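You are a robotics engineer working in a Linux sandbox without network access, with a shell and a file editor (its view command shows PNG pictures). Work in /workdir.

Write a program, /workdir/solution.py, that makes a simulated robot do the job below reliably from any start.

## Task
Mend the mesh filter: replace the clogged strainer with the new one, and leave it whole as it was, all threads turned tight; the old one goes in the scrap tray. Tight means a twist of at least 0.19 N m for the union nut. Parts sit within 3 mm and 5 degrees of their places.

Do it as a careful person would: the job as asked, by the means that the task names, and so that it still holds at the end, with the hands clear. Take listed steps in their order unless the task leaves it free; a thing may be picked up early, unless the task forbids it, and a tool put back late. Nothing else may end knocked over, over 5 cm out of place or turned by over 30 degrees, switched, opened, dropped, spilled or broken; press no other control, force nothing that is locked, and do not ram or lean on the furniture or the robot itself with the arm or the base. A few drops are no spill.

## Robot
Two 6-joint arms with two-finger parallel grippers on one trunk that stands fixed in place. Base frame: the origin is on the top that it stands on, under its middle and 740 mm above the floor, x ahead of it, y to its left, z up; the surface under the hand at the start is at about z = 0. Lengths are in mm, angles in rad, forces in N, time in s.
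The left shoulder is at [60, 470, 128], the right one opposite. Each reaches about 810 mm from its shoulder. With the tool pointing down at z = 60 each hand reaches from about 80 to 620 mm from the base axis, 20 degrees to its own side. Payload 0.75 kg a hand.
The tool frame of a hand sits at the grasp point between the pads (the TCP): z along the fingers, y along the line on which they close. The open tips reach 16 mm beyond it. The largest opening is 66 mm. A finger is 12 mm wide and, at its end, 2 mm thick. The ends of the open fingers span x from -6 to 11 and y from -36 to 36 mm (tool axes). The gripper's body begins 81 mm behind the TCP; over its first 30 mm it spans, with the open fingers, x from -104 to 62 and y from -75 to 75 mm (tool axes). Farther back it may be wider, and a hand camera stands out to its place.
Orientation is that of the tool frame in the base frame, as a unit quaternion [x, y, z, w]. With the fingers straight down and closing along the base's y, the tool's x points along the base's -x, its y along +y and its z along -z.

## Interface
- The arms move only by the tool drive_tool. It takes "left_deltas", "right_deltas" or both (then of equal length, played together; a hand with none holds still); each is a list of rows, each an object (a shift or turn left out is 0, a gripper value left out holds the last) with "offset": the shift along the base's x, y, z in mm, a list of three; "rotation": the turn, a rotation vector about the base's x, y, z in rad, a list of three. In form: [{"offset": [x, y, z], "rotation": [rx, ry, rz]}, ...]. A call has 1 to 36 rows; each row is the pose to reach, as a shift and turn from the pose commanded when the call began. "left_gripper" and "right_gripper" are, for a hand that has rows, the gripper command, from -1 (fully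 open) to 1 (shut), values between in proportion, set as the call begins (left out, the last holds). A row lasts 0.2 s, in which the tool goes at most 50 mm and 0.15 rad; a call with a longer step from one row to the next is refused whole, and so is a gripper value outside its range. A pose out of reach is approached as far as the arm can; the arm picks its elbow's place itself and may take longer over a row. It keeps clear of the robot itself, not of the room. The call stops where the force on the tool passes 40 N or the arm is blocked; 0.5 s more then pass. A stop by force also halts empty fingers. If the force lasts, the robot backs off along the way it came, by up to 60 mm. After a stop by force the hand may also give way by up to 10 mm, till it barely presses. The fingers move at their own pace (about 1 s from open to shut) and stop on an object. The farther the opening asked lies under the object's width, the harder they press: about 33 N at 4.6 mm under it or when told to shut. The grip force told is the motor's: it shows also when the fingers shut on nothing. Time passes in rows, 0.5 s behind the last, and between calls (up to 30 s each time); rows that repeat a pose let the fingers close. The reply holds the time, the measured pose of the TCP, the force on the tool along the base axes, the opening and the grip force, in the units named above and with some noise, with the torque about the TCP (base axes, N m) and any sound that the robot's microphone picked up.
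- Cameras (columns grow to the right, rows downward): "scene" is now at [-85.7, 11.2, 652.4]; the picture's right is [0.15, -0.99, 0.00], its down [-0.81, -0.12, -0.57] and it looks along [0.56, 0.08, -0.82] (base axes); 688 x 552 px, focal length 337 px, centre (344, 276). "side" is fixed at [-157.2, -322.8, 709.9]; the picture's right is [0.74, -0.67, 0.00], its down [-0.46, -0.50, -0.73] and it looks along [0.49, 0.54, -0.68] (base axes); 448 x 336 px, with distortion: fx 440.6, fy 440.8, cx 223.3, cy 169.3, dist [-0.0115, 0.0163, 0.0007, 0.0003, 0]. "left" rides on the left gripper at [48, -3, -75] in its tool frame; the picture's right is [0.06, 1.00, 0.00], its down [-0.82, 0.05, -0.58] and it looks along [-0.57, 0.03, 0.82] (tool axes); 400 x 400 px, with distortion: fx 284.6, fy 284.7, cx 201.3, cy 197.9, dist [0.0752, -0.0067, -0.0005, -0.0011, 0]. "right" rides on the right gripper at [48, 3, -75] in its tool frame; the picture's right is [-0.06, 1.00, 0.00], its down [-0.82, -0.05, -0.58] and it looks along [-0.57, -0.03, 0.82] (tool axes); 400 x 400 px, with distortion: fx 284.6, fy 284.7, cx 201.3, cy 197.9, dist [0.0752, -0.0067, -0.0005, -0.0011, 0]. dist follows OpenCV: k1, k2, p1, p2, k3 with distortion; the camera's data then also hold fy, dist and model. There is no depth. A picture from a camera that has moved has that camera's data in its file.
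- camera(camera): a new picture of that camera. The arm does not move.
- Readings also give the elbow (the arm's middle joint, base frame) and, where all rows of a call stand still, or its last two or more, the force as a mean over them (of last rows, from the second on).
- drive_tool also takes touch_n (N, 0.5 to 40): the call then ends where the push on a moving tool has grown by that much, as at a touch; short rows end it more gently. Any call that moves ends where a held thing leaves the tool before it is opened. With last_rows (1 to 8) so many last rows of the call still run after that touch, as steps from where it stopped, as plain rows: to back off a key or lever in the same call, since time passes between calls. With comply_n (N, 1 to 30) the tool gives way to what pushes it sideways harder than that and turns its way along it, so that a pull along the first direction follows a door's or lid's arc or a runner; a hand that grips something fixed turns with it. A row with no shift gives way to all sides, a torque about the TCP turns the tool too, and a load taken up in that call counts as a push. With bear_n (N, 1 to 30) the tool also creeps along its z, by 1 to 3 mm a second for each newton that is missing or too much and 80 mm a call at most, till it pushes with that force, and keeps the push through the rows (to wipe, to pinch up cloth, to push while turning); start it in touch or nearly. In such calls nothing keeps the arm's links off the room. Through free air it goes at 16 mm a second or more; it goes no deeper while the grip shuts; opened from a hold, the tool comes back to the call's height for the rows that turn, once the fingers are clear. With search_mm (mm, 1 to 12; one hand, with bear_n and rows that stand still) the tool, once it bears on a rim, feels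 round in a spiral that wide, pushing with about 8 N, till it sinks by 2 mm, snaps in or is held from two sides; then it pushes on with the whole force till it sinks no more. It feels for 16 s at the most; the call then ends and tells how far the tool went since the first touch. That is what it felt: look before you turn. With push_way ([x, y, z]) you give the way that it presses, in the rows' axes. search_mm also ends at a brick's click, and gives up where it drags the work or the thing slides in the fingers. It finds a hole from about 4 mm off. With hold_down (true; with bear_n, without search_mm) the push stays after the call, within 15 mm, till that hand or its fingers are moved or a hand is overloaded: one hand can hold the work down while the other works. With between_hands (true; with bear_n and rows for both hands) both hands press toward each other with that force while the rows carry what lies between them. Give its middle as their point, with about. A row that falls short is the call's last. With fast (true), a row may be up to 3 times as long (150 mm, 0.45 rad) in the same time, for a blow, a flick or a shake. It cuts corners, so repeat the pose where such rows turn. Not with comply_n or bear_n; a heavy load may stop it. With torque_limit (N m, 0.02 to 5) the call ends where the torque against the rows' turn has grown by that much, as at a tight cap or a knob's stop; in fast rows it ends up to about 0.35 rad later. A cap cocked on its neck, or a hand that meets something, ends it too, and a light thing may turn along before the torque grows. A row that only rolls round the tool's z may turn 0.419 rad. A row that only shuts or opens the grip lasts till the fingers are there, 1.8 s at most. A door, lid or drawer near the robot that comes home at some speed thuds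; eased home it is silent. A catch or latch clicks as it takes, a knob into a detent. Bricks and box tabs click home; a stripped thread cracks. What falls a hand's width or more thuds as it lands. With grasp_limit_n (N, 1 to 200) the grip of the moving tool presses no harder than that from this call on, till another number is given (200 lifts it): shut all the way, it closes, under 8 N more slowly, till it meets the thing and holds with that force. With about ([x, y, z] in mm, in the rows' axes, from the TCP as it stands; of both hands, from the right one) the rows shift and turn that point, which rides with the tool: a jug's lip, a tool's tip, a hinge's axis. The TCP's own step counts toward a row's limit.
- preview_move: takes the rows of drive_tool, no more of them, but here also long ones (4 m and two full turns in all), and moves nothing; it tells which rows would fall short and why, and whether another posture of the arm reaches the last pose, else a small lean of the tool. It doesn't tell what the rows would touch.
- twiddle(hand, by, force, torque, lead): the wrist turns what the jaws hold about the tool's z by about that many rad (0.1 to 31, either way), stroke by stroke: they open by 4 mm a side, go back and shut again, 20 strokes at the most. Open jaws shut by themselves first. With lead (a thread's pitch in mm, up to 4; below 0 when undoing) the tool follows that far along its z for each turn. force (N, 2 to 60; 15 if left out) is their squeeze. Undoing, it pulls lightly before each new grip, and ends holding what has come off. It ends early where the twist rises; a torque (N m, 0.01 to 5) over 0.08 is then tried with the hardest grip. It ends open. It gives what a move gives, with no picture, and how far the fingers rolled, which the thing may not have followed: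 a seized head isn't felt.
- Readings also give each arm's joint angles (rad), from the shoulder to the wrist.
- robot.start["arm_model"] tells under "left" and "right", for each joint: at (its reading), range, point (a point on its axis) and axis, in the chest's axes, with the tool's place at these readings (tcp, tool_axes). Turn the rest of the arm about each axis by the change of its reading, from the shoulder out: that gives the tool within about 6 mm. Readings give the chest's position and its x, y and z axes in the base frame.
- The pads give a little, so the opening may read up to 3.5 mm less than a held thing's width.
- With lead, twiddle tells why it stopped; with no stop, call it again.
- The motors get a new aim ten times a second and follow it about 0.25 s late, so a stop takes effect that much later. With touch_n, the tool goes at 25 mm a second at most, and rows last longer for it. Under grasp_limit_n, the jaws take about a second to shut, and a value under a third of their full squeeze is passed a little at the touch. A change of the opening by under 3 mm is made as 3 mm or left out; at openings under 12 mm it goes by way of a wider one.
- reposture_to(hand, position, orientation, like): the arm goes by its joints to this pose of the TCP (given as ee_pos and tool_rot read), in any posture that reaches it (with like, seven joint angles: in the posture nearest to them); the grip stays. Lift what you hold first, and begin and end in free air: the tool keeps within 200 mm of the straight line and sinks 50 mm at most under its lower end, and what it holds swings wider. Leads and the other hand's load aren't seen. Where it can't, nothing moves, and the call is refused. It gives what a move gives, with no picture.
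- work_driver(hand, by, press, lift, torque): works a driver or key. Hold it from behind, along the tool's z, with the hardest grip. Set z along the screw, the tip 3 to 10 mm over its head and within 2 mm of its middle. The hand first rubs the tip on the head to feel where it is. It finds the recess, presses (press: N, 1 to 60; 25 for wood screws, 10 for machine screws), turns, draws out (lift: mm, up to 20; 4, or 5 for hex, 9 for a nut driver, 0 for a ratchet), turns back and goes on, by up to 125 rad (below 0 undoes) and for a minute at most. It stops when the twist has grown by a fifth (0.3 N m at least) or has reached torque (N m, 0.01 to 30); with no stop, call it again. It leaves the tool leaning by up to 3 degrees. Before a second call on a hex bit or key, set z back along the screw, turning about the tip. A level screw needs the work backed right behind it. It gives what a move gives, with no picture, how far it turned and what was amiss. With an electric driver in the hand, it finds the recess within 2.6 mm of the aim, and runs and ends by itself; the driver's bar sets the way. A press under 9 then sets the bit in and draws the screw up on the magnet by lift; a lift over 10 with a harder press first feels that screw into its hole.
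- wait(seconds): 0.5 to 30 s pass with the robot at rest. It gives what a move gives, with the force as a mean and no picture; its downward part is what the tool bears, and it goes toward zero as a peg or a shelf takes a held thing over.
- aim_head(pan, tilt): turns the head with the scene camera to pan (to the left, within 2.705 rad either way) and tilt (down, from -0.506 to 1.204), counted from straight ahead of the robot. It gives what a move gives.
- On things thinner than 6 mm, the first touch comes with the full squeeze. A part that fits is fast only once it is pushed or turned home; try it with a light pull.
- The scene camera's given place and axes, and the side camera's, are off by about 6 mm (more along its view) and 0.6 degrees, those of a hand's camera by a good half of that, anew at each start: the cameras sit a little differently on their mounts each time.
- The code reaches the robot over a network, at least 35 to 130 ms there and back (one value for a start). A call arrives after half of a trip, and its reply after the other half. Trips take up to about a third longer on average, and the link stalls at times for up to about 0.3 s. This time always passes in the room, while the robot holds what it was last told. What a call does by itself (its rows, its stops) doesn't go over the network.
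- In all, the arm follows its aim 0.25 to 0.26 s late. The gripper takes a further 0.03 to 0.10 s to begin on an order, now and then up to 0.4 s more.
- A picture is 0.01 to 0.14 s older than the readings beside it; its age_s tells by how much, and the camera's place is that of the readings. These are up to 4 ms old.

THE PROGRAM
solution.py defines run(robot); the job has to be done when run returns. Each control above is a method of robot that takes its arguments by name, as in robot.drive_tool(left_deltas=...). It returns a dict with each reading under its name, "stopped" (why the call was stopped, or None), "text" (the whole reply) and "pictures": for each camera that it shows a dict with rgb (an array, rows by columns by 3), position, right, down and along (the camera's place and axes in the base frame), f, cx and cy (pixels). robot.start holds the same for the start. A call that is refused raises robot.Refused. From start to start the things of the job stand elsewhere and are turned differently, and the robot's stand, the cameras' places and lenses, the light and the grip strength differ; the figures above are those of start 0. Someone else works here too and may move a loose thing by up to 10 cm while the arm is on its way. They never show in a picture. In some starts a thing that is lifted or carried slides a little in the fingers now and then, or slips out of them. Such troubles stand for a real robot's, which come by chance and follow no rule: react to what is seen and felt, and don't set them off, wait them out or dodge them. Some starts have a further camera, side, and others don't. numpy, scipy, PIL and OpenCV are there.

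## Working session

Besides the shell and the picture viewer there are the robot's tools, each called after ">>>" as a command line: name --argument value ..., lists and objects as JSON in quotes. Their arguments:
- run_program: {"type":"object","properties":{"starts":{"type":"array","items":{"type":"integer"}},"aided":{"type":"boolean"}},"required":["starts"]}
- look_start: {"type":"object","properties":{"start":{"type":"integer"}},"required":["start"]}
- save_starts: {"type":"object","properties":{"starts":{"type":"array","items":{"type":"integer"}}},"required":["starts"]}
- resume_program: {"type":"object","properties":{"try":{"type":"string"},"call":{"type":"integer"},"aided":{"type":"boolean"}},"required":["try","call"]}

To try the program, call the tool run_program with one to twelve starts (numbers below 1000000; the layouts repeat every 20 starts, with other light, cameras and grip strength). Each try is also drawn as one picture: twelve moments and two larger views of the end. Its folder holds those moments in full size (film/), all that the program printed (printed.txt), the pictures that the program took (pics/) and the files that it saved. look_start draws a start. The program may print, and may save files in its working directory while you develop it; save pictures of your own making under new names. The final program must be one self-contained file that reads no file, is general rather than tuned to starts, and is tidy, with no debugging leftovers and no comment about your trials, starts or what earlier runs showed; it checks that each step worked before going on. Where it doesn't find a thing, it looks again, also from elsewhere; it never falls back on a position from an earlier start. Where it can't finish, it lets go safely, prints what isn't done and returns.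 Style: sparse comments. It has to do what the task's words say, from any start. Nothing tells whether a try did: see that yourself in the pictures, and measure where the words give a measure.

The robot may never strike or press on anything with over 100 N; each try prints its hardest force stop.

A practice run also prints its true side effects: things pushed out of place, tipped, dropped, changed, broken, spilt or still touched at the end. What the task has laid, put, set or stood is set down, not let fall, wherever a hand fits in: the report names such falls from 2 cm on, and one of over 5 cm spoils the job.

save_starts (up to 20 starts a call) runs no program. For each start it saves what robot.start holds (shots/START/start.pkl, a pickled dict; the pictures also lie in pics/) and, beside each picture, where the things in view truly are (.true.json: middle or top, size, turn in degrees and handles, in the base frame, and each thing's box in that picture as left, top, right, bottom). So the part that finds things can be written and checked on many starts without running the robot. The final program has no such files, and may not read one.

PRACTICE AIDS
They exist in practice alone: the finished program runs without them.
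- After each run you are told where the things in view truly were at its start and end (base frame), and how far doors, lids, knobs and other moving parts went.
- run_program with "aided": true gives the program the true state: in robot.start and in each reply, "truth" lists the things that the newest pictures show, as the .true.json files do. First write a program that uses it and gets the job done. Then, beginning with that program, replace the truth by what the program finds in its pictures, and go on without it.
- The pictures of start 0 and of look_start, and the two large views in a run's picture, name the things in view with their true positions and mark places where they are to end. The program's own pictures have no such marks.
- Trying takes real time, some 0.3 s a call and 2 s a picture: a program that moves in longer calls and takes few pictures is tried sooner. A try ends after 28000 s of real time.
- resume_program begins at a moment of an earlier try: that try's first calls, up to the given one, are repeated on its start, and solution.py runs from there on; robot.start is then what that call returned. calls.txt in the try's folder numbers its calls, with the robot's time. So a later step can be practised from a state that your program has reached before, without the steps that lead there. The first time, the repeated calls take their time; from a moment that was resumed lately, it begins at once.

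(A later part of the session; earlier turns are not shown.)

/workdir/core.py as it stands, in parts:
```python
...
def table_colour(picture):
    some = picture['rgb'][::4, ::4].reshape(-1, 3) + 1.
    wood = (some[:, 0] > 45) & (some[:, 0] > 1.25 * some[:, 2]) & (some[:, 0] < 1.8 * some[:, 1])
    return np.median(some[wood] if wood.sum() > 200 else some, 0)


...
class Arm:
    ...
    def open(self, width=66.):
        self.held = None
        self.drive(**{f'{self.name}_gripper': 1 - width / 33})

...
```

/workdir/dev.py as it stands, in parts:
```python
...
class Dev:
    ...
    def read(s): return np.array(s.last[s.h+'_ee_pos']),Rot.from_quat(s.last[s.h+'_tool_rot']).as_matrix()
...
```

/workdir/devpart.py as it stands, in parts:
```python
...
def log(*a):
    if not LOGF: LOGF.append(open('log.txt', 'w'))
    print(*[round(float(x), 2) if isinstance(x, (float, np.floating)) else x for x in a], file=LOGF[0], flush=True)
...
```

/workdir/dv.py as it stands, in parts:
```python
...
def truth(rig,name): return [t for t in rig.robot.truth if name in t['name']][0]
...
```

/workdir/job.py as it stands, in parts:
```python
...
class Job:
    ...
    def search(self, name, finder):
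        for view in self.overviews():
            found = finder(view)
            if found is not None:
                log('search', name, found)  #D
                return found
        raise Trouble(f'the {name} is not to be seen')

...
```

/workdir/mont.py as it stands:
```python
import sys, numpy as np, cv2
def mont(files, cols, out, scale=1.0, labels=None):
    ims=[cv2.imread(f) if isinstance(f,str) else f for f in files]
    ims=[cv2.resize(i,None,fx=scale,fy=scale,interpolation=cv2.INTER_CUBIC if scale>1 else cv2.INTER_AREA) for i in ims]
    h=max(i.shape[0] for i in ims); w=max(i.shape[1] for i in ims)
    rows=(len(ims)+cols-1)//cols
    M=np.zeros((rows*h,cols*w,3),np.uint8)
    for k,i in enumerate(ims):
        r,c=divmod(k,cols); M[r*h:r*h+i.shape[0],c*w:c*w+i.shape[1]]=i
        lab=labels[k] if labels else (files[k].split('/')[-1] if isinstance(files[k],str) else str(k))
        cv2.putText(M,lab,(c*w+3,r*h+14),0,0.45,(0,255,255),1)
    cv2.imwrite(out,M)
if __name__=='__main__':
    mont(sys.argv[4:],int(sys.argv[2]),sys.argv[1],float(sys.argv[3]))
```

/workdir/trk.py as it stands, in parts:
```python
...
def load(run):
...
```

```bash
cd /workdir; for f in runs/025_*; do echo "${f:14}" feels $(grep -c " feel " $f/log.txt) $(grep -E "touch|pinch" $f/log.txt | sed -E 's/.* (touch) \[.* ([-0-9.]+) *\] . \[.* ([-0-9.]+) *\] tilt.*/t \2 \3/; s/.* pinch . \[.* ([-0-9.]+) *\] tilt.* w (.*)/p \1 \2/' | awk '{ if ($1=="t") {z=$2; printf "| %.1f", $3-$2} else printf " %.1f w%.1f", $2-z,$3}'); done; grep -h "outline" runs/025_start{26587,211}/log.txt | cut -c1-130; grep -h "on filter" runs/025_*/log.txt | awk '{printf "%s ", $4}'
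```

```text
142930 feels 4 | -0.4 0.1 w12.6| 0.8 0.9 w12.6| 0.6 0.5 w12.6| -0.7 -0.2 w12.6
200 feels 4 | -1.0 -0.3 w12.6| 0.5 0.5 w12.6| 0.3 0.3 w12.6| -0.5 0.3 w12.6
201 feels 4 | 0.6 0.3 w12.6| 0.7 1.0 w12.6| 0.8 0.9 w12.6| -0.3 0.4 w12.6
202 feels 4 | -0.7 -0.6 w12.8| -0.1 0.2 w12.7| 0.4 0.3 w12.7| -0.7 0.0 w12.8
204 feels 0 | -0.2 0.2 w12.7| 0.7 0.7 w12.6
206 feels 4 | 0.4 0.4 w12.4| 1.2 1.2 w12.4| 0.6 0.6 w12.4| -0.2 0.2 w12.4
208 feels 4 | -0.8 -0.2 w12.5| 0.8 0.7 w12.5| 0.2 0.1 w12.5| -0.2 0.1 w12.5
211 feels 6 | -0.9 -0.1 w12.5| 0.2 0.0 w12.5| -0.1 -0.2 w12.5| -0.8 -0.3 w12.5
218 feels 4 | 1.0 0.8 w12.4| -0.4 -0.6 w12.4| -0.3 -0.2 w12.7| -0.8 -0.3 w12.4
26587 feels 4 | -0.2 0.2 w12.8| 1.1 1.2 w12.7| 0.6 0.6 w12.7| 0.2 1.0 w12.8
318703 feels 4 | -0.3 -0.2 w12.6| 0.4 0.6 w12.6| 0.5 0.6 w12.6| -0.7 -0.2 w12.6
993451 feels 4 | -0.7 -0.9 w12.6| 0.5 0.6 w12.6| 0.4 0.3 w12.6| -0.7 -0.3 w12.6
   outline new strainer [ 250.85 -245.48   -0.  ] moved [-0.51 -1.75 -0.  ] 80 0.93
   outline new strainer [ 251.01 -245.41   -0.  ] moved [0.17 0.07 0.  ] 67 0.92
   outline plugged strainer [ 250.74 -245.51    0.71] moved [-0.27 -0.11  0.71] 51 0.94
   outline plugged strainer [238.06   2.3   50.88] moved [-0.29 -1.98  0.88] 53 0.95
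   outline bowl [ 189.27 -135.65    0.  ] moved [0.15 0.07 0.  ] 51 0.61
   outline bowl [ 189.03 -135.93    0.  ] moved [-0.24 -0.28  0.  ] 47 0.57
   outline bowl [239.     3.86  48.35] moved [ 0.65 -0.42 -1.65] 41 0.61
   outline new strainer [ 423.08 -208.07   -0.  ] moved [-1.09 -1.13 -0.  ] 78 0.94
   outline new strainer [ 422.53 -208.08   -0.  ] moved [-0.55 -0.01 -0.  ] 41 0.77
   outline plugged strainer [ 425.81 -205.59    0.32] moved [3.28 2.49 0.32] 49 0.84
   outline plugged strainer [336.53  46.07  50.24] moved [ 0.36 -0.98  0.24] 46 0.77
   outline bowl [244.48 167.75   0.  ] moved [-0.96  0.35  0.  ] 59 0.7
   outline bowl [244.44 167.53   0.  ] moved [-0.04 -0.22  0.  ] 53 0.66
   outline bowl [336.79  47.44  47.69] moved [ 0.62  0.39 -2.31] 40 0.62
1.0 0.0 0.0 1.0 0.0 0.0 1.0 0.0 0.0 1.0 0.0 0.0 1.0 1.0 0.0 0.0 1.0 0.0 0.0 1.0 0.0 0.0 1.0 0.0 0.0 1.0 0.0 0.0 1.0 0.0 0.0 1.0 0.0 0.0 
```

```bash
cd /workdir; for s in 211 200; do sed -n '/===== put/,/===== tig/p' runs/025_start$s/log.txt | grep -v "outline\|search\|   bowl" | cut -c1-140; done; ls runs/025_start204/pics | grep left.png | tail -5; python3 - <<'E'
import pickle
T=pickle.load(open('runs/025_start200/truth.pkl','rb'))
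print(len(T),[ (t[0],t[1][0]) for t in T[200:215]])
E
```

```text
===== put the bowl back call 208 time 353.0 real 449
      rehearse [-1.77  0.89 -0.64]
      rehearse [-0.34  1.36  0.49]
      rehearse [-0.62 -0.74 -0.43]
224 touch [244.44 167.53  92.75] l [244.58 168.07  91.99] tilt [-0.  0.] F [ 1.3 -0.3  5.5] Tz 0.02 w 18.5
225 pinch l [244.8  168.25  92.45] tilt [0. 0.] F [-0.8  3.5  6.6] Tz -0.06 w 12.5
230 follow bowl foot [ 1.79 -1.1  -0.75] tilt [ 0.48 -0.55] 57 0.63 w 12.5
      rehearse [-1.97  1.12  1.32]
      rehearse [-0.58 -0.61  0.91]
      rehearse [-0.45 -0.12  0.23]
237 feel [0. 0. 0.] l [336.33  47.85 111.01] tilt [-0.    0.01] F [  8.1 -12.4   3.5] Tz -0.01 w 12.5
238 press 6 l [335.83  51.39 102.7 ] tilt [-0.02  0.01] F [ 2.7 -5.2 -0.1] Tz 0.01 w 12.5
241 follow bowl foot [ 0.62  0.36 -0.42] tilt [ 0.25 -0.28] 49 0.53 w 12.5
      rehearse [-2.8   1.55 -1.64]
      rehearse [0.32 0.31 6.15]
      rehearse [ 0.88 -0.11  1.55]
      rehearse [-0.26 -0.11  0.75]
250 feel [0. 0. 0.] l [336.72  46.4   56.24] tilt [0. 0.] F [ 0.8 -0.5  3.7] Tz 0.01 w 12.7
251 press 6 l [336.61  46.78  56.3 ] tilt [0.01 0.01] F [ 4.4 -6.7 13.6] Tz -0.01 w 12.7
253 follow bowl foot [-3.29  3.38 -0.77] tilt [-1.71  1.61] 42 0.45 w 12.7
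      rehearse [-0.82 -0.61 -1.58]
      rehearse [-0.94  0.07  0.93]
      rehearse [ 1.74 -0.29  0.45]
      rehearse [-0.25  0.23 -1.02]
262 feel [1.5 0.  0. ] l [336.97  47.4   56.07] tilt [ 0. -0.] F [ 2.6 -3.8  7.2] Tz -0.02 w 12.7
263 press 6 l [337.93  46.73  55.79] tilt [0.01 0.  ] F [ 2.7 -2.6  9.3] Tz 0.03 w 12.7
265 follow bowl foot [ 2.9  -4.42  1.63] tilt [ 1.37 -2.37] 59 0.63 w 12.7
      rehearse [-0.04  0.59 -4.75]
      rehearse [-0.9   1.05  1.56]
      rehearse [ 0.77 -0.68  1.14]
      rehearse [ 0.75  1.04 -0.45]
274 feel [0.75 1.3  0.  ] l [335.34  48.6   55.49] tilt [ 0. -0.] F [ 1.4 -1.9  3.7] Tz 0.0 w 12.7
275 press 6 l [334.24  50.66  49.78] tilt [-0.01  0.  ] F [ 0.3 -3.4  5.3] Tz 0.0 w 12.7
276 press 8 l [335.46  48.17  49.22] tilt [0.01 0.  ] F [ 0.5 -2.2 12.7] Tz 0.03 w 12.7
277 press 0 l [335.9   47.44  49.67] tilt [ 0.01 -0.  ] F [ 1.  -1.4  4.3] Tz -0.04 w 12.7
      true filter bowl [330.0, 50.0, 103.0] yaw -110.0 tilt 0 [50.0, 156.0]
      true light guard sleeve [330.0, 50.0, 105.0] yaw -178.0 tilt 0 [72.0, 138.0]
      true union nut [330.0, 50.0, 63.0] yaw -177.0 tilt 0 [54.0, 72.0]
===== tighten the union nut call 280 time 446.2 real 632
===== put the bowl back call 198 time 326.7 real 431
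      rehearse [ 0.56 -0.31  0.12]
211 touch [ 236.78 -112.62   93.48] r [ 236.71 -113.2    93.03] tilt [0. 0.] F [1.1 0.4 6.3] Tz -0.01 w 18.6
212 pinch r [ 237.14 -112.72   93.8 ] tilt [0.01 0.  ] F [-1.7 -3.9  7.6] Tz -0.03 w 12.6
217 follow bowl foot [ 2.95  1.24 -0.25] tilt [-0.81 -1.48] 58 0.7 w 12.6
      rehearse [ 0.16 -2.04  2.76]
      rehearse [ 0.51 -0.33  0.68]
      rehearse [-0.24  0.43 -0.04]
224 feel [0. 0. 0.] r [337.2  -12.13 109.27] tilt [-0.01 -0.  ] F [ 8.1 15.1  4.6] Tz 0.01 w 12.6
225 press 6 r [336.33 -15.36  98.27] tilt [-0.03 -0.  ] F [ 7.2 12.8  4.5] Tz -0.02 w 12.6
228 follow bowl foot [-2.18 -1.16  0.08] tilt [0.04 1.39] 52 0.63 w 12.6
      rehearse [-0.72 -1.89  2.95]
      rehearse [ 0.09 -0.07  0.13]
233 feel [0. 0. 0.] r [337.33 -11.55  54.48] tilt [-0.01  0.  ] F [1.1 2.4 3. ] Tz -0.01 w 12.6
234 press 6 r [337.16 -12.82  49.51] tilt [-0.01  0.  ] F [2.4 5.8 8.8] Tz 0.0 w 12.6
235 press 8 r [338.37 -11.56  49.26] tilt [-0. -0.] F [ 4.1  6.9 15.8] Tz 0.02 w 12.6
236 press 0 r [338.39 -10.63  49.27] tilt [0. 0.] F [-0.3  0.5  4.9] Tz -0.01 w 12.6
      true filter bowl [330.0, 0.0, 103.0] yaw -37.0 tilt 0 [50.0, 156.0]
      true light guard sleeve [329.0, -1.0, 105.0] yaw -172.0 tilt 0 [72.0, 138.0]
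      true union nut [330.0, 0.0, 63.0] yaw -171.0 tilt 0 [54.0, 72.0]
===== tighten the union nut call 239 time 379.0 real 517
022_left.png
193_left.png
200_left.png
207_left.png
214_left.png
291 [(201, 'd'), (202, 'c'), (203, 'd'), (204, 'd'), (205, 'd'), (206, 'c'), (207, 'd'), (208, 'd'), (209, 'd'), (210, 'd'), (211, 'd'), (212, 'd'), (213, 'd'), (214, 'd'), (215, 'd')]
```

```bash
cd /workdir; cat > tt.py <<'E'
import pickle,sys
T=pickle.load(open(f'runs/{sys.argv[1]}/truth.pkl','rb'))
a,b=int(sys.argv[2]),int(sys.argv[3]); names=sys.argv[5:]; side=sys.argv[4]
for t in T:
    if a<=t[0]<=b:
        s=f'{t[0]} {t[1][0]} {t[2]} ee{t[4] if side=="l" else t[5]} w{t[6] if side=="l" else t[7]}'
        for n in names:
            for x in t[3]:
                if n in x['name'] and 'centre' in x: s+=f" |{n} {[int(v) for v in x['centre']]} t{x['tilt']} {[int(v) for v in x['foot_top_z']]}"
        print(s)
E
python3 tt.py 025_start211 228 256 l bowl sleeve nut plug; python3 mont.py v/m.png 2 1.2 runs/025_start204/pics/193_left.png runs/025_start200/pics/$(ls runs/025_start200/pics | grep left.png | tail -1)
```

```text
228 d 381.2 ee[325.3, 48.2, 254.2] w12.5 |bowl [329, 48, 195] t1 [142, 249] |sleeve [328, 48, 191] t1 [158, 224] |nut [329, 48, 149] t1 [140, 158] |plug [330, 50, 117] t3 [104, 131]
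229 d 382.6 ee[326.8, 46.7, 240.5] w12.5 |bowl [331, 46, 181] t0 [128, 234] |sleeve [330, 46, 177] t0 [144, 210] |nut [332, 46, 135] t0 [126, 144] |plug [330, 50, 117] t3 [104, 131]
230 c None eeNone wNone |bowl [331, 46, 181] t0 [128, 234] |sleeve [330, 46, 177] t0 [144, 210] |nut [332, 46, 135] t0 [126, 144] |plug [330, 50, 117] t3 [104, 131]
231 d 383.7 ee[328.6, 48.8, 239.7] w12.5 |bowl [332, 49, 181] t0 [128, 234] |sleeve [332, 48, 176] t0 [143, 209] |nut [333, 48, 134] t0 [125, 143] |plug [330, 50, 117] t3 [104, 131]
232 d 385.4 ee[328.5, 48.9, 229.7] w12.5 |bowl [332, 49, 170] t0 [117, 224] |sleeve [332, 48, 166] t0 [133, 199] |nut [333, 49, 124] t0 [115, 133] |plug [330, 50, 117] t3 [104, 131]
233 d 386.6 ee[326.8, 51.9, 237.1] w12.5 |bowl [330, 52, 178] t1 [124, 231] |sleeve [330, 52, 174] t1 [140, 207] |nut [331, 52, 132] t1 [122, 141] |plug [330, 50, 117] t3 [104, 131]
234 d 388.2 ee[327.2, 50.5, 230.1] w12.5 |bowl [331, 50, 171] t0 [118, 224] |sleeve [331, 50, 167] t0 [133, 200] |nut [332, 50, 125] t0 [115, 134] |plug [330, 50, 117] t3 [104, 131]
235 d 389.4 ee[326.3, 51.8, 241.3] w12.5 |bowl [330, 52, 182] t0 [129, 236] |sleeve [330, 51, 178] t0 [145, 211] |nut [331, 51, 136] t0 [127, 145] |plug [330, 50, 117] t3 [104, 131]
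236 d 391.0 ee[326.9, 50.3, 230.8] w12.5 |bowl [331, 50, 172] t0 [119, 225] |sleeve [331, 49, 167] t0 [134, 200] |nut [332, 49, 125] t0 [116, 134] |plug [330, 50, 117] t3 [104, 131]
237 d 392.2 ee[326.7, 50.3, 224.0] w12.5 |bowl [330, 51, 165] t0 [112, 218] |sleeve [330, 50, 161] t0 [127, 194] |nut [331, 50, 119] t0 [109, 128] |plug [330, 50, 117] t3 [104, 131]
238 d 393.4 ee[326.5, 52.2, 215.6] w12.5 |bowl [330, 53, 156] t1 [103, 210] |sleeve [330, 53, 152] t1 [119, 186] |nut [331, 54, 110] t1 [100, 120] |plug [330, 52, 118] t1 [105, 131]
239 d 396.2 ee[326.3, 49.3, 181.0] w12.5 |bowl [330, 50, 122] t0 [69, 175] |sleeve [330, 49, 118] t0 [85, 151] |nut [331, 50, 76] t0 [67, 85] |plug [330, 49, 117] t3 [104, 131]
240 d 397.3 ee[327.3, 50.3, 181.8] w12.5 |bowl [331, 51, 123] t0 [69, 176] |sleeve [331, 50, 118] t0 [85, 151] |nut [332, 51, 76] t0 [67, 86] |plug [330, 49, 117] t3 [104, 131]
241 c None eeNone wNone |bowl [331, 51, 123] t0 [69, 176] |sleeve [331, 50, 118] t0 [85, 152] |nut [332, 51, 76] t0 [67, 86] |plug [330, 49, 117] t3 [104, 131]
242 d 398.2 ee[327.9, 50.2, 183.8] w12.5 |bowl [331, 51, 125] t0 [71, 178] |sleeve [331, 51, 120] t0 [87, 154] |nut [332, 51, 78] t0 [69, 88] |plug [330, 49, 117] t3 [104, 131]
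243 d 399.8 ee[328.9, 48.7, 176.1] w12.5 |bowl [332, 49, 117] t0 [64, 170] |sleeve [332, 49, 113] t0 [80, 146] |nut [333, 49, 71] t0 [62, 80] |plug [330, 49, 117] t3 [104, 131]
244 d 400.8 ee[326.8, 51.6, 179.4] w12.5 |bowl [330, 53, 120] t1 [67, 174] |sleeve [330, 52, 116] t1 [83, 149] |nut [331, 53, 74] t1 [64, 84] |plug [330, 50, 117] t2 [104, 131]
245 d 402.5 ee[326.2, 49.4, 168.3] w12.7 |bowl [329, 50, 109] t0 [56, 162] |sleeve [329, 50, 105] t0 [72, 138] |nut [330, 50, 63] t0 [54, 72] |plug [330, 50, 117] t2 [104, 131]
246 d 403.7 ee[325.8, 52.1, 178.9] w12.7 |bowl [330, 52, 119] t2 [65, 173] |sleeve [329, 52, 115] t2 [81, 149] |nut [331, 50, 73] t2 [63, 83] |plug [330, 50, 117] t2 [104, 131]
247 d 405.4 ee[325.8, 49.5, 172.9] w12.7 |bowl [330, 48, 114] t2 [59, 168] |sleeve [330, 49, 110] t2 [76, 144] |nut [332, 47, 68] t2 [58, 78] |plug [330, 49, 117] t3 [104, 131]
248 d 406.6 ee[327.1, 51.7, 182.1] w12.7 |bowl [331, 51, 123] t2 [69, 177] |sleeve [331, 51, 119] t2 [85, 153] |nut [333, 49, 77] t2 [66, 87] |plug [330, 49, 117] t3 [104, 131]
249 d 408.2 ee[326.8, 49.7, 173.7] w12.7 |bowl [331, 49, 114] t2 [60, 169] |sleeve [331, 49, 110] t2 [76, 145] |nut [333, 46, 68] t2 [58, 79] |plug [330, 49, 117] t3 [104, 131]
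250 d 409.7 ee[326.9, 49.3, 169.7] w12.7 |bowl [332, 49, 111] t2 [56, 165] |sleeve [331, 49, 109] t0 [76, 142] |nut [333, 47, 67] t1 [57, 76] |plug [330, 49, 117] t3 [104, 131]
251 d 410.7 ee[326.0, 49.5, 169.7] w12.7 |bowl [331, 49, 110] t2 [56, 165] |sleeve [331, 49, 109] t0 [76, 142] |nut [333, 47, 67] t0 [58, 76] |plug [330, 49, 117] t3 [104, 131]
252 d 412.5 ee[326.0, 50.5, 189.8] w12.7 |bowl [331, 49, 131] t3 [76, 185] |sleeve [331, 50, 126] t3 [92, 161] |nut [333, 47, 84] t3 [73, 95] |plug [330, 49, 117] t3 [104, 131]
253 c None eeNone wNone |bowl [331, 49, 131] t3 [76, 185] |sleeve [331, 50, 127] t3 [92, 161] |nut [333, 47, 85] t3 [74, 96] |plug [330, 49, 117] t3 [104, 131]
254 d 413.6 ee[326.7, 49.5, 185.5] w12.7 |bowl [332, 48, 126] t3 [72, 180] |sleeve [331, 49, 122] t3 [87, 156] |nut [333, 46, 80] t3 [69, 91] |plug [331, 46, 118] t5 [104, 132]
255 d 415.2 ee[326.0, 48.2, 176.9] w12.7 |bowl [331, 47, 118] t2 [64, 172] |sleeve [330, 48, 113] t2 [79, 148] |nut [332, 46, 71] t2 [61, 82] |plug [330, 46, 118] t5 [104, 131]
256 d 416.2 ee[325.3, 49.4, 185.2] w12.7 |bowl [330, 49, 126] t2 [72, 180] |sleeve [329, 49, 122] t2 [88, 156] |nut [331, 47, 80] t2 [70, 90] |plug [330, 49, 117] t3 [104, 131]
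```

View /workdir/v/m.png

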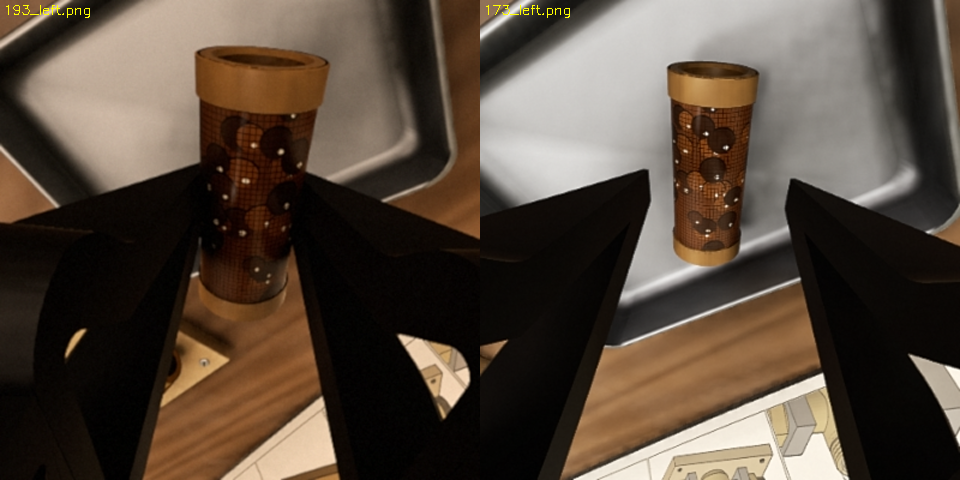

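```bash
cd /workdir; python3 - <<'E'
import pickle,glob,numpy as np
for r in sorted(glob.glob('runs/025_*')):
    T=pickle.load(open(r+'/truth.pkl','rb')); L=open(r+'/log.txt').read()
    import re
    m=re.search(r'===== seat the new strainer call (\d+)',L); m2=re.search(r'===== put the bowl back call (\d+)',L)
    if not m: continue
    s=r[14:].ljust(7)
    for n in (int(m.group(1))+1,int(m2.group(1)),10**6):
        last={}
        for t in T:
            if t[0]<=n:
                for x in t[3]: last[x['name']]=(t[0],x)
        for k in ('new strainer','swirl plug'):
            x=last[k][1]; s+=f" |{k[0]} t{x['tilt']} {[int(v) for v in x['foot_top_z']]}"
        s+=' ||'
    st=pickle.load(open(r+f'/state_{m.group(1)}.pkl','rb'))
    print(s,'tool tilt %.2f'%st['arms'][st['job']['fitter'][1]]['tilt'])
E
python3 - <<'E'
import cv2,numpy as np,pickle,glob
st=pickle.load(open('runs/025_start204/state_0.pkl','rb')); tab=st['tables']['left']; print(tab)
im=cv2.imread('runs/025_start204/pics/193_left.png')[:,:,::-1]/tab
for n,(u,v) in dict(floor=(100,60),floor2=(300,80),floor3=(130,120),wood=(20,140),wood2=(240,290),wood3=(385,170)).items():
    p=im[v-3:v+4,u-3:u+4].mean((0,1)); print(n,p.round(2),(p[2]/p[0]).round(2))
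E
```

```text
142930  |n t0 [0, 62] |s t0 [54, 79] || |n t0 [50, 112] |s t0 [104, 129] || |n t0 [50, 112] |s t0 [104, 129] || tool tilt 0.21
200     |n t0 [0, 62] |s t0 [54, 79] || |n t0 [50, 112] |s t0 [104, 129] || |n t0 [50, 112] |s t0 [104, 129] || tool tilt 0.26
201     |n t0 [0, 62] |s t0 [54, 79] || |n t0 [50, 112] |s t0 [104, 129] || |n t0 [50, 112] |s t0 [104, 129] || tool tilt 0.20
202     |n t1 [0, 62] |s t1 [54, 79] || |n t0 [50, 112] |s t0 [104, 129] || |n t0 [50, 112] |s t0 [104, 129] || tool tilt 0.26
206     |n t0 [0, 62] |s t0 [54, 79] || |n t0 [50, 112] |s t0 [104, 129] || |n t0 [50, 112] |s t0 [104, 129] || tool tilt 0.21
208     |n t0 [0, 62] |s t0 [54, 79] || |n t1 [50, 112] |s t1 [104, 129] || |n t0 [50, 112] |s t0 [104, 129] || tool tilt 0.21
211     |n t1 [0, 62] |s t3 [54, 80] || |n t0 [50, 112] |s t3 [104, 131] || |n t0 [50, 112] |s t3 [104, 131] || tool tilt 0.41
218     |n t0 [0, 62] |s t1 [54, 80] || |n t0 [50, 112] |s t1 [104, 130] || |n t0 [50, 112] |s t1 [104, 130] || tool tilt 0.45
26587   |n t0 [0, 62] |s t0 [54, 79] || |n t0 [50, 112] |s t0 [104, 129] || |n t0 [50, 112] |s t0 [104, 129] || tool tilt 0.20
318703  |n t0 [0, 62] |s t0 [54, 79] || |n t0 [50, 112] |s t0 [104, 129] || |n t0 [50, 112] |s t0 [104, 129] || tool tilt 0.20
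993451  |n t0 [0, 62] |s t1 [54, 80] || |n t0 [50, 112] |s t3 [104, 131] || |n t0 [50, 112] |s t3 [104, 131] || tool tilt 0.41
[168. 139.  97.]
floor [1.14 1.23 1.56] 1.38
floor2 [0.72 0.76 0.93] 1.29
floor3 [1.06 1.14 1.43] 1.35
wood [0.6  0.63 0.77] 1.29
wood2 [0.71 0.53 0.41] 0.57
wood3 [0.71 0.53 0.39] 0.54
```

```bash
cd /workdir; cat > t10.py <<'E'
exec(open('core.py').read())
import glob,pickle,os
for r in sorted(glob.glob('runs/025_*')):
    st=pickle.load(open(r+'/state_0.pkl','rb')); s=r[14:].ljust(7)
    for cam in ('left','right','scene'):
        v=[]
        for f in sorted(glob.glob(f'{r}/pics/*_{cam}.png')):
            c=table_colour({'rgb':cv2.imread(f)[:,:,::-1]})/st['tables'][cam]; v.append(c[2]/c[0])
        s+=f' |{cam[0]} '+' '.join('%d'%round(100*x) for x in (v if cam!='scene' else [min(v),max(v)]))
    print(s)
E
python3 t10.py; python3 mont.py v/m.png 4 .8 runs/025_start204/pics/000_left.png runs/025_start204/pics/010_left.png runs/025_start204/pics/000_right.png runs/025_start204/pics/000_scene.png
```

```text
142930  |l 100 98 100 108 97 99 85 91 |r 100 98 98 100 105 98 100 97 101 96 101 95 93 93 95 96 95 101 101 98 98 95 109 96 |s 100 102
200     |l 100 98 100 105 93 97 85 89 |r 100 102 101 102 107 102 100 101 105 98 106 96 97 96 97 101 100 104 103 101 100 99 108 101 |s 100 101
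201     |l 100 116 114 116 104 115 102 101 |r 100 100 98 101 102 100 99 95 96 99 103 100 97 97 94 104 102 98 96 106 109 102 105 97 |s 100 102
202     |l 100 101 102 111 97 102 90 94 |r 100 97 98 102 107 100 96 105 100 99 96 102 96 103 98 97 96 95 98 96 102 102 99 97 97 112 96 |s 100 102
204     |l 100 69 92 71 87 70 89 87 91 84 |r 100 100 100 102 107 100 96 98 101 98 105 95 |s 100 101
206     |l 100 102 102 110 100 101 89 95 |r 100 101 99 104 108 100 102 101 102 103 107 108 107 104 106 101 101 103 103 103 104 103 111 102 |s 99 101
208     |l 100 105 106 111 100 102 90 92 |r 100 100 102 103 110 102 102 100 99 99 103 98 99 100 98 101 100 99 100 100 100 99 114 99 |s 98 100
211     |l 100 101 104 109 100 102 109 98 104 89 93 102 100 105 104 104 104 101 98 100 |r 100 99 98 99 106 96 94 101 93 92 93 92 96 93 |s 100 101
218     |l 100 99 103 106 94 100 108 94 96 80 84 97 95 105 102 97 95 95 |r 100 105 106 101 107 105 99 103 97 97 96 96 98 95 |s 100 103
26587   |l 100 107 106 112 98 107 93 94 |r 100 103 103 102 108 103 102 100 100 100 105 99 97 97 98 105 99 99 99 106 105 100 109 100 |s 99 100
318703  |l 100 107 109 116 101 109 113 101 108 110 112 |r 100 96 97 97 106 96 98 94 97 95 97 98 95 96 95 95 94 98 96 95 96 95 112 93 |s 99 100
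993451  |l 100 100 101 111 98 100 108 99 102 90 92 102 101 104 101 100 101 99 |r 100 102 103 104 111 103 98 106 96 94 97 97 100 100 |s 99 101[ WARN:0@0.012] global loadsave.cpp:275 findDecoder imread_('runs/025_start204/pics/010_left.png'): can't open/read file: check file path/integrity
Traceback (most recent call last):
  File "/workdir/mont.py", line 14, in <module>
    mont(sys.argv[4:],int(sys.argv[2]),sys.argv[1],float(sys.argv[3]))
    ~~~~^^^^^^^^^^^^^^^^^^^^^^^^^^^^^^^^^^^^^^^^^^^^^^^^^^^^^^^^^^^^^^
  File "/workdir/mont.py", line 4, in mont
    ims=[cv2.resize(i,None,fx=scale,fy=scale,interpolation=cv2.INTER_CUBIC if scale>1 else cv2.INTER_AREA) for i in ims]
         ~~~~~~~~~~^^^^^^^^^^^^^^^^^^^^^^^^^^^^^^^^^^^^^^^^^^^^^^^^^^^^^^^^^^^^^^^^^^^^^^^^^^^^^^^^^^^^^^^
cv2.error: OpenCV(4.12.0) /io/opencv/modules/imgproc/src/resize.cpp:4208: error: (-215:Assertion failed) !ssize.empty() in function 'resize'
```

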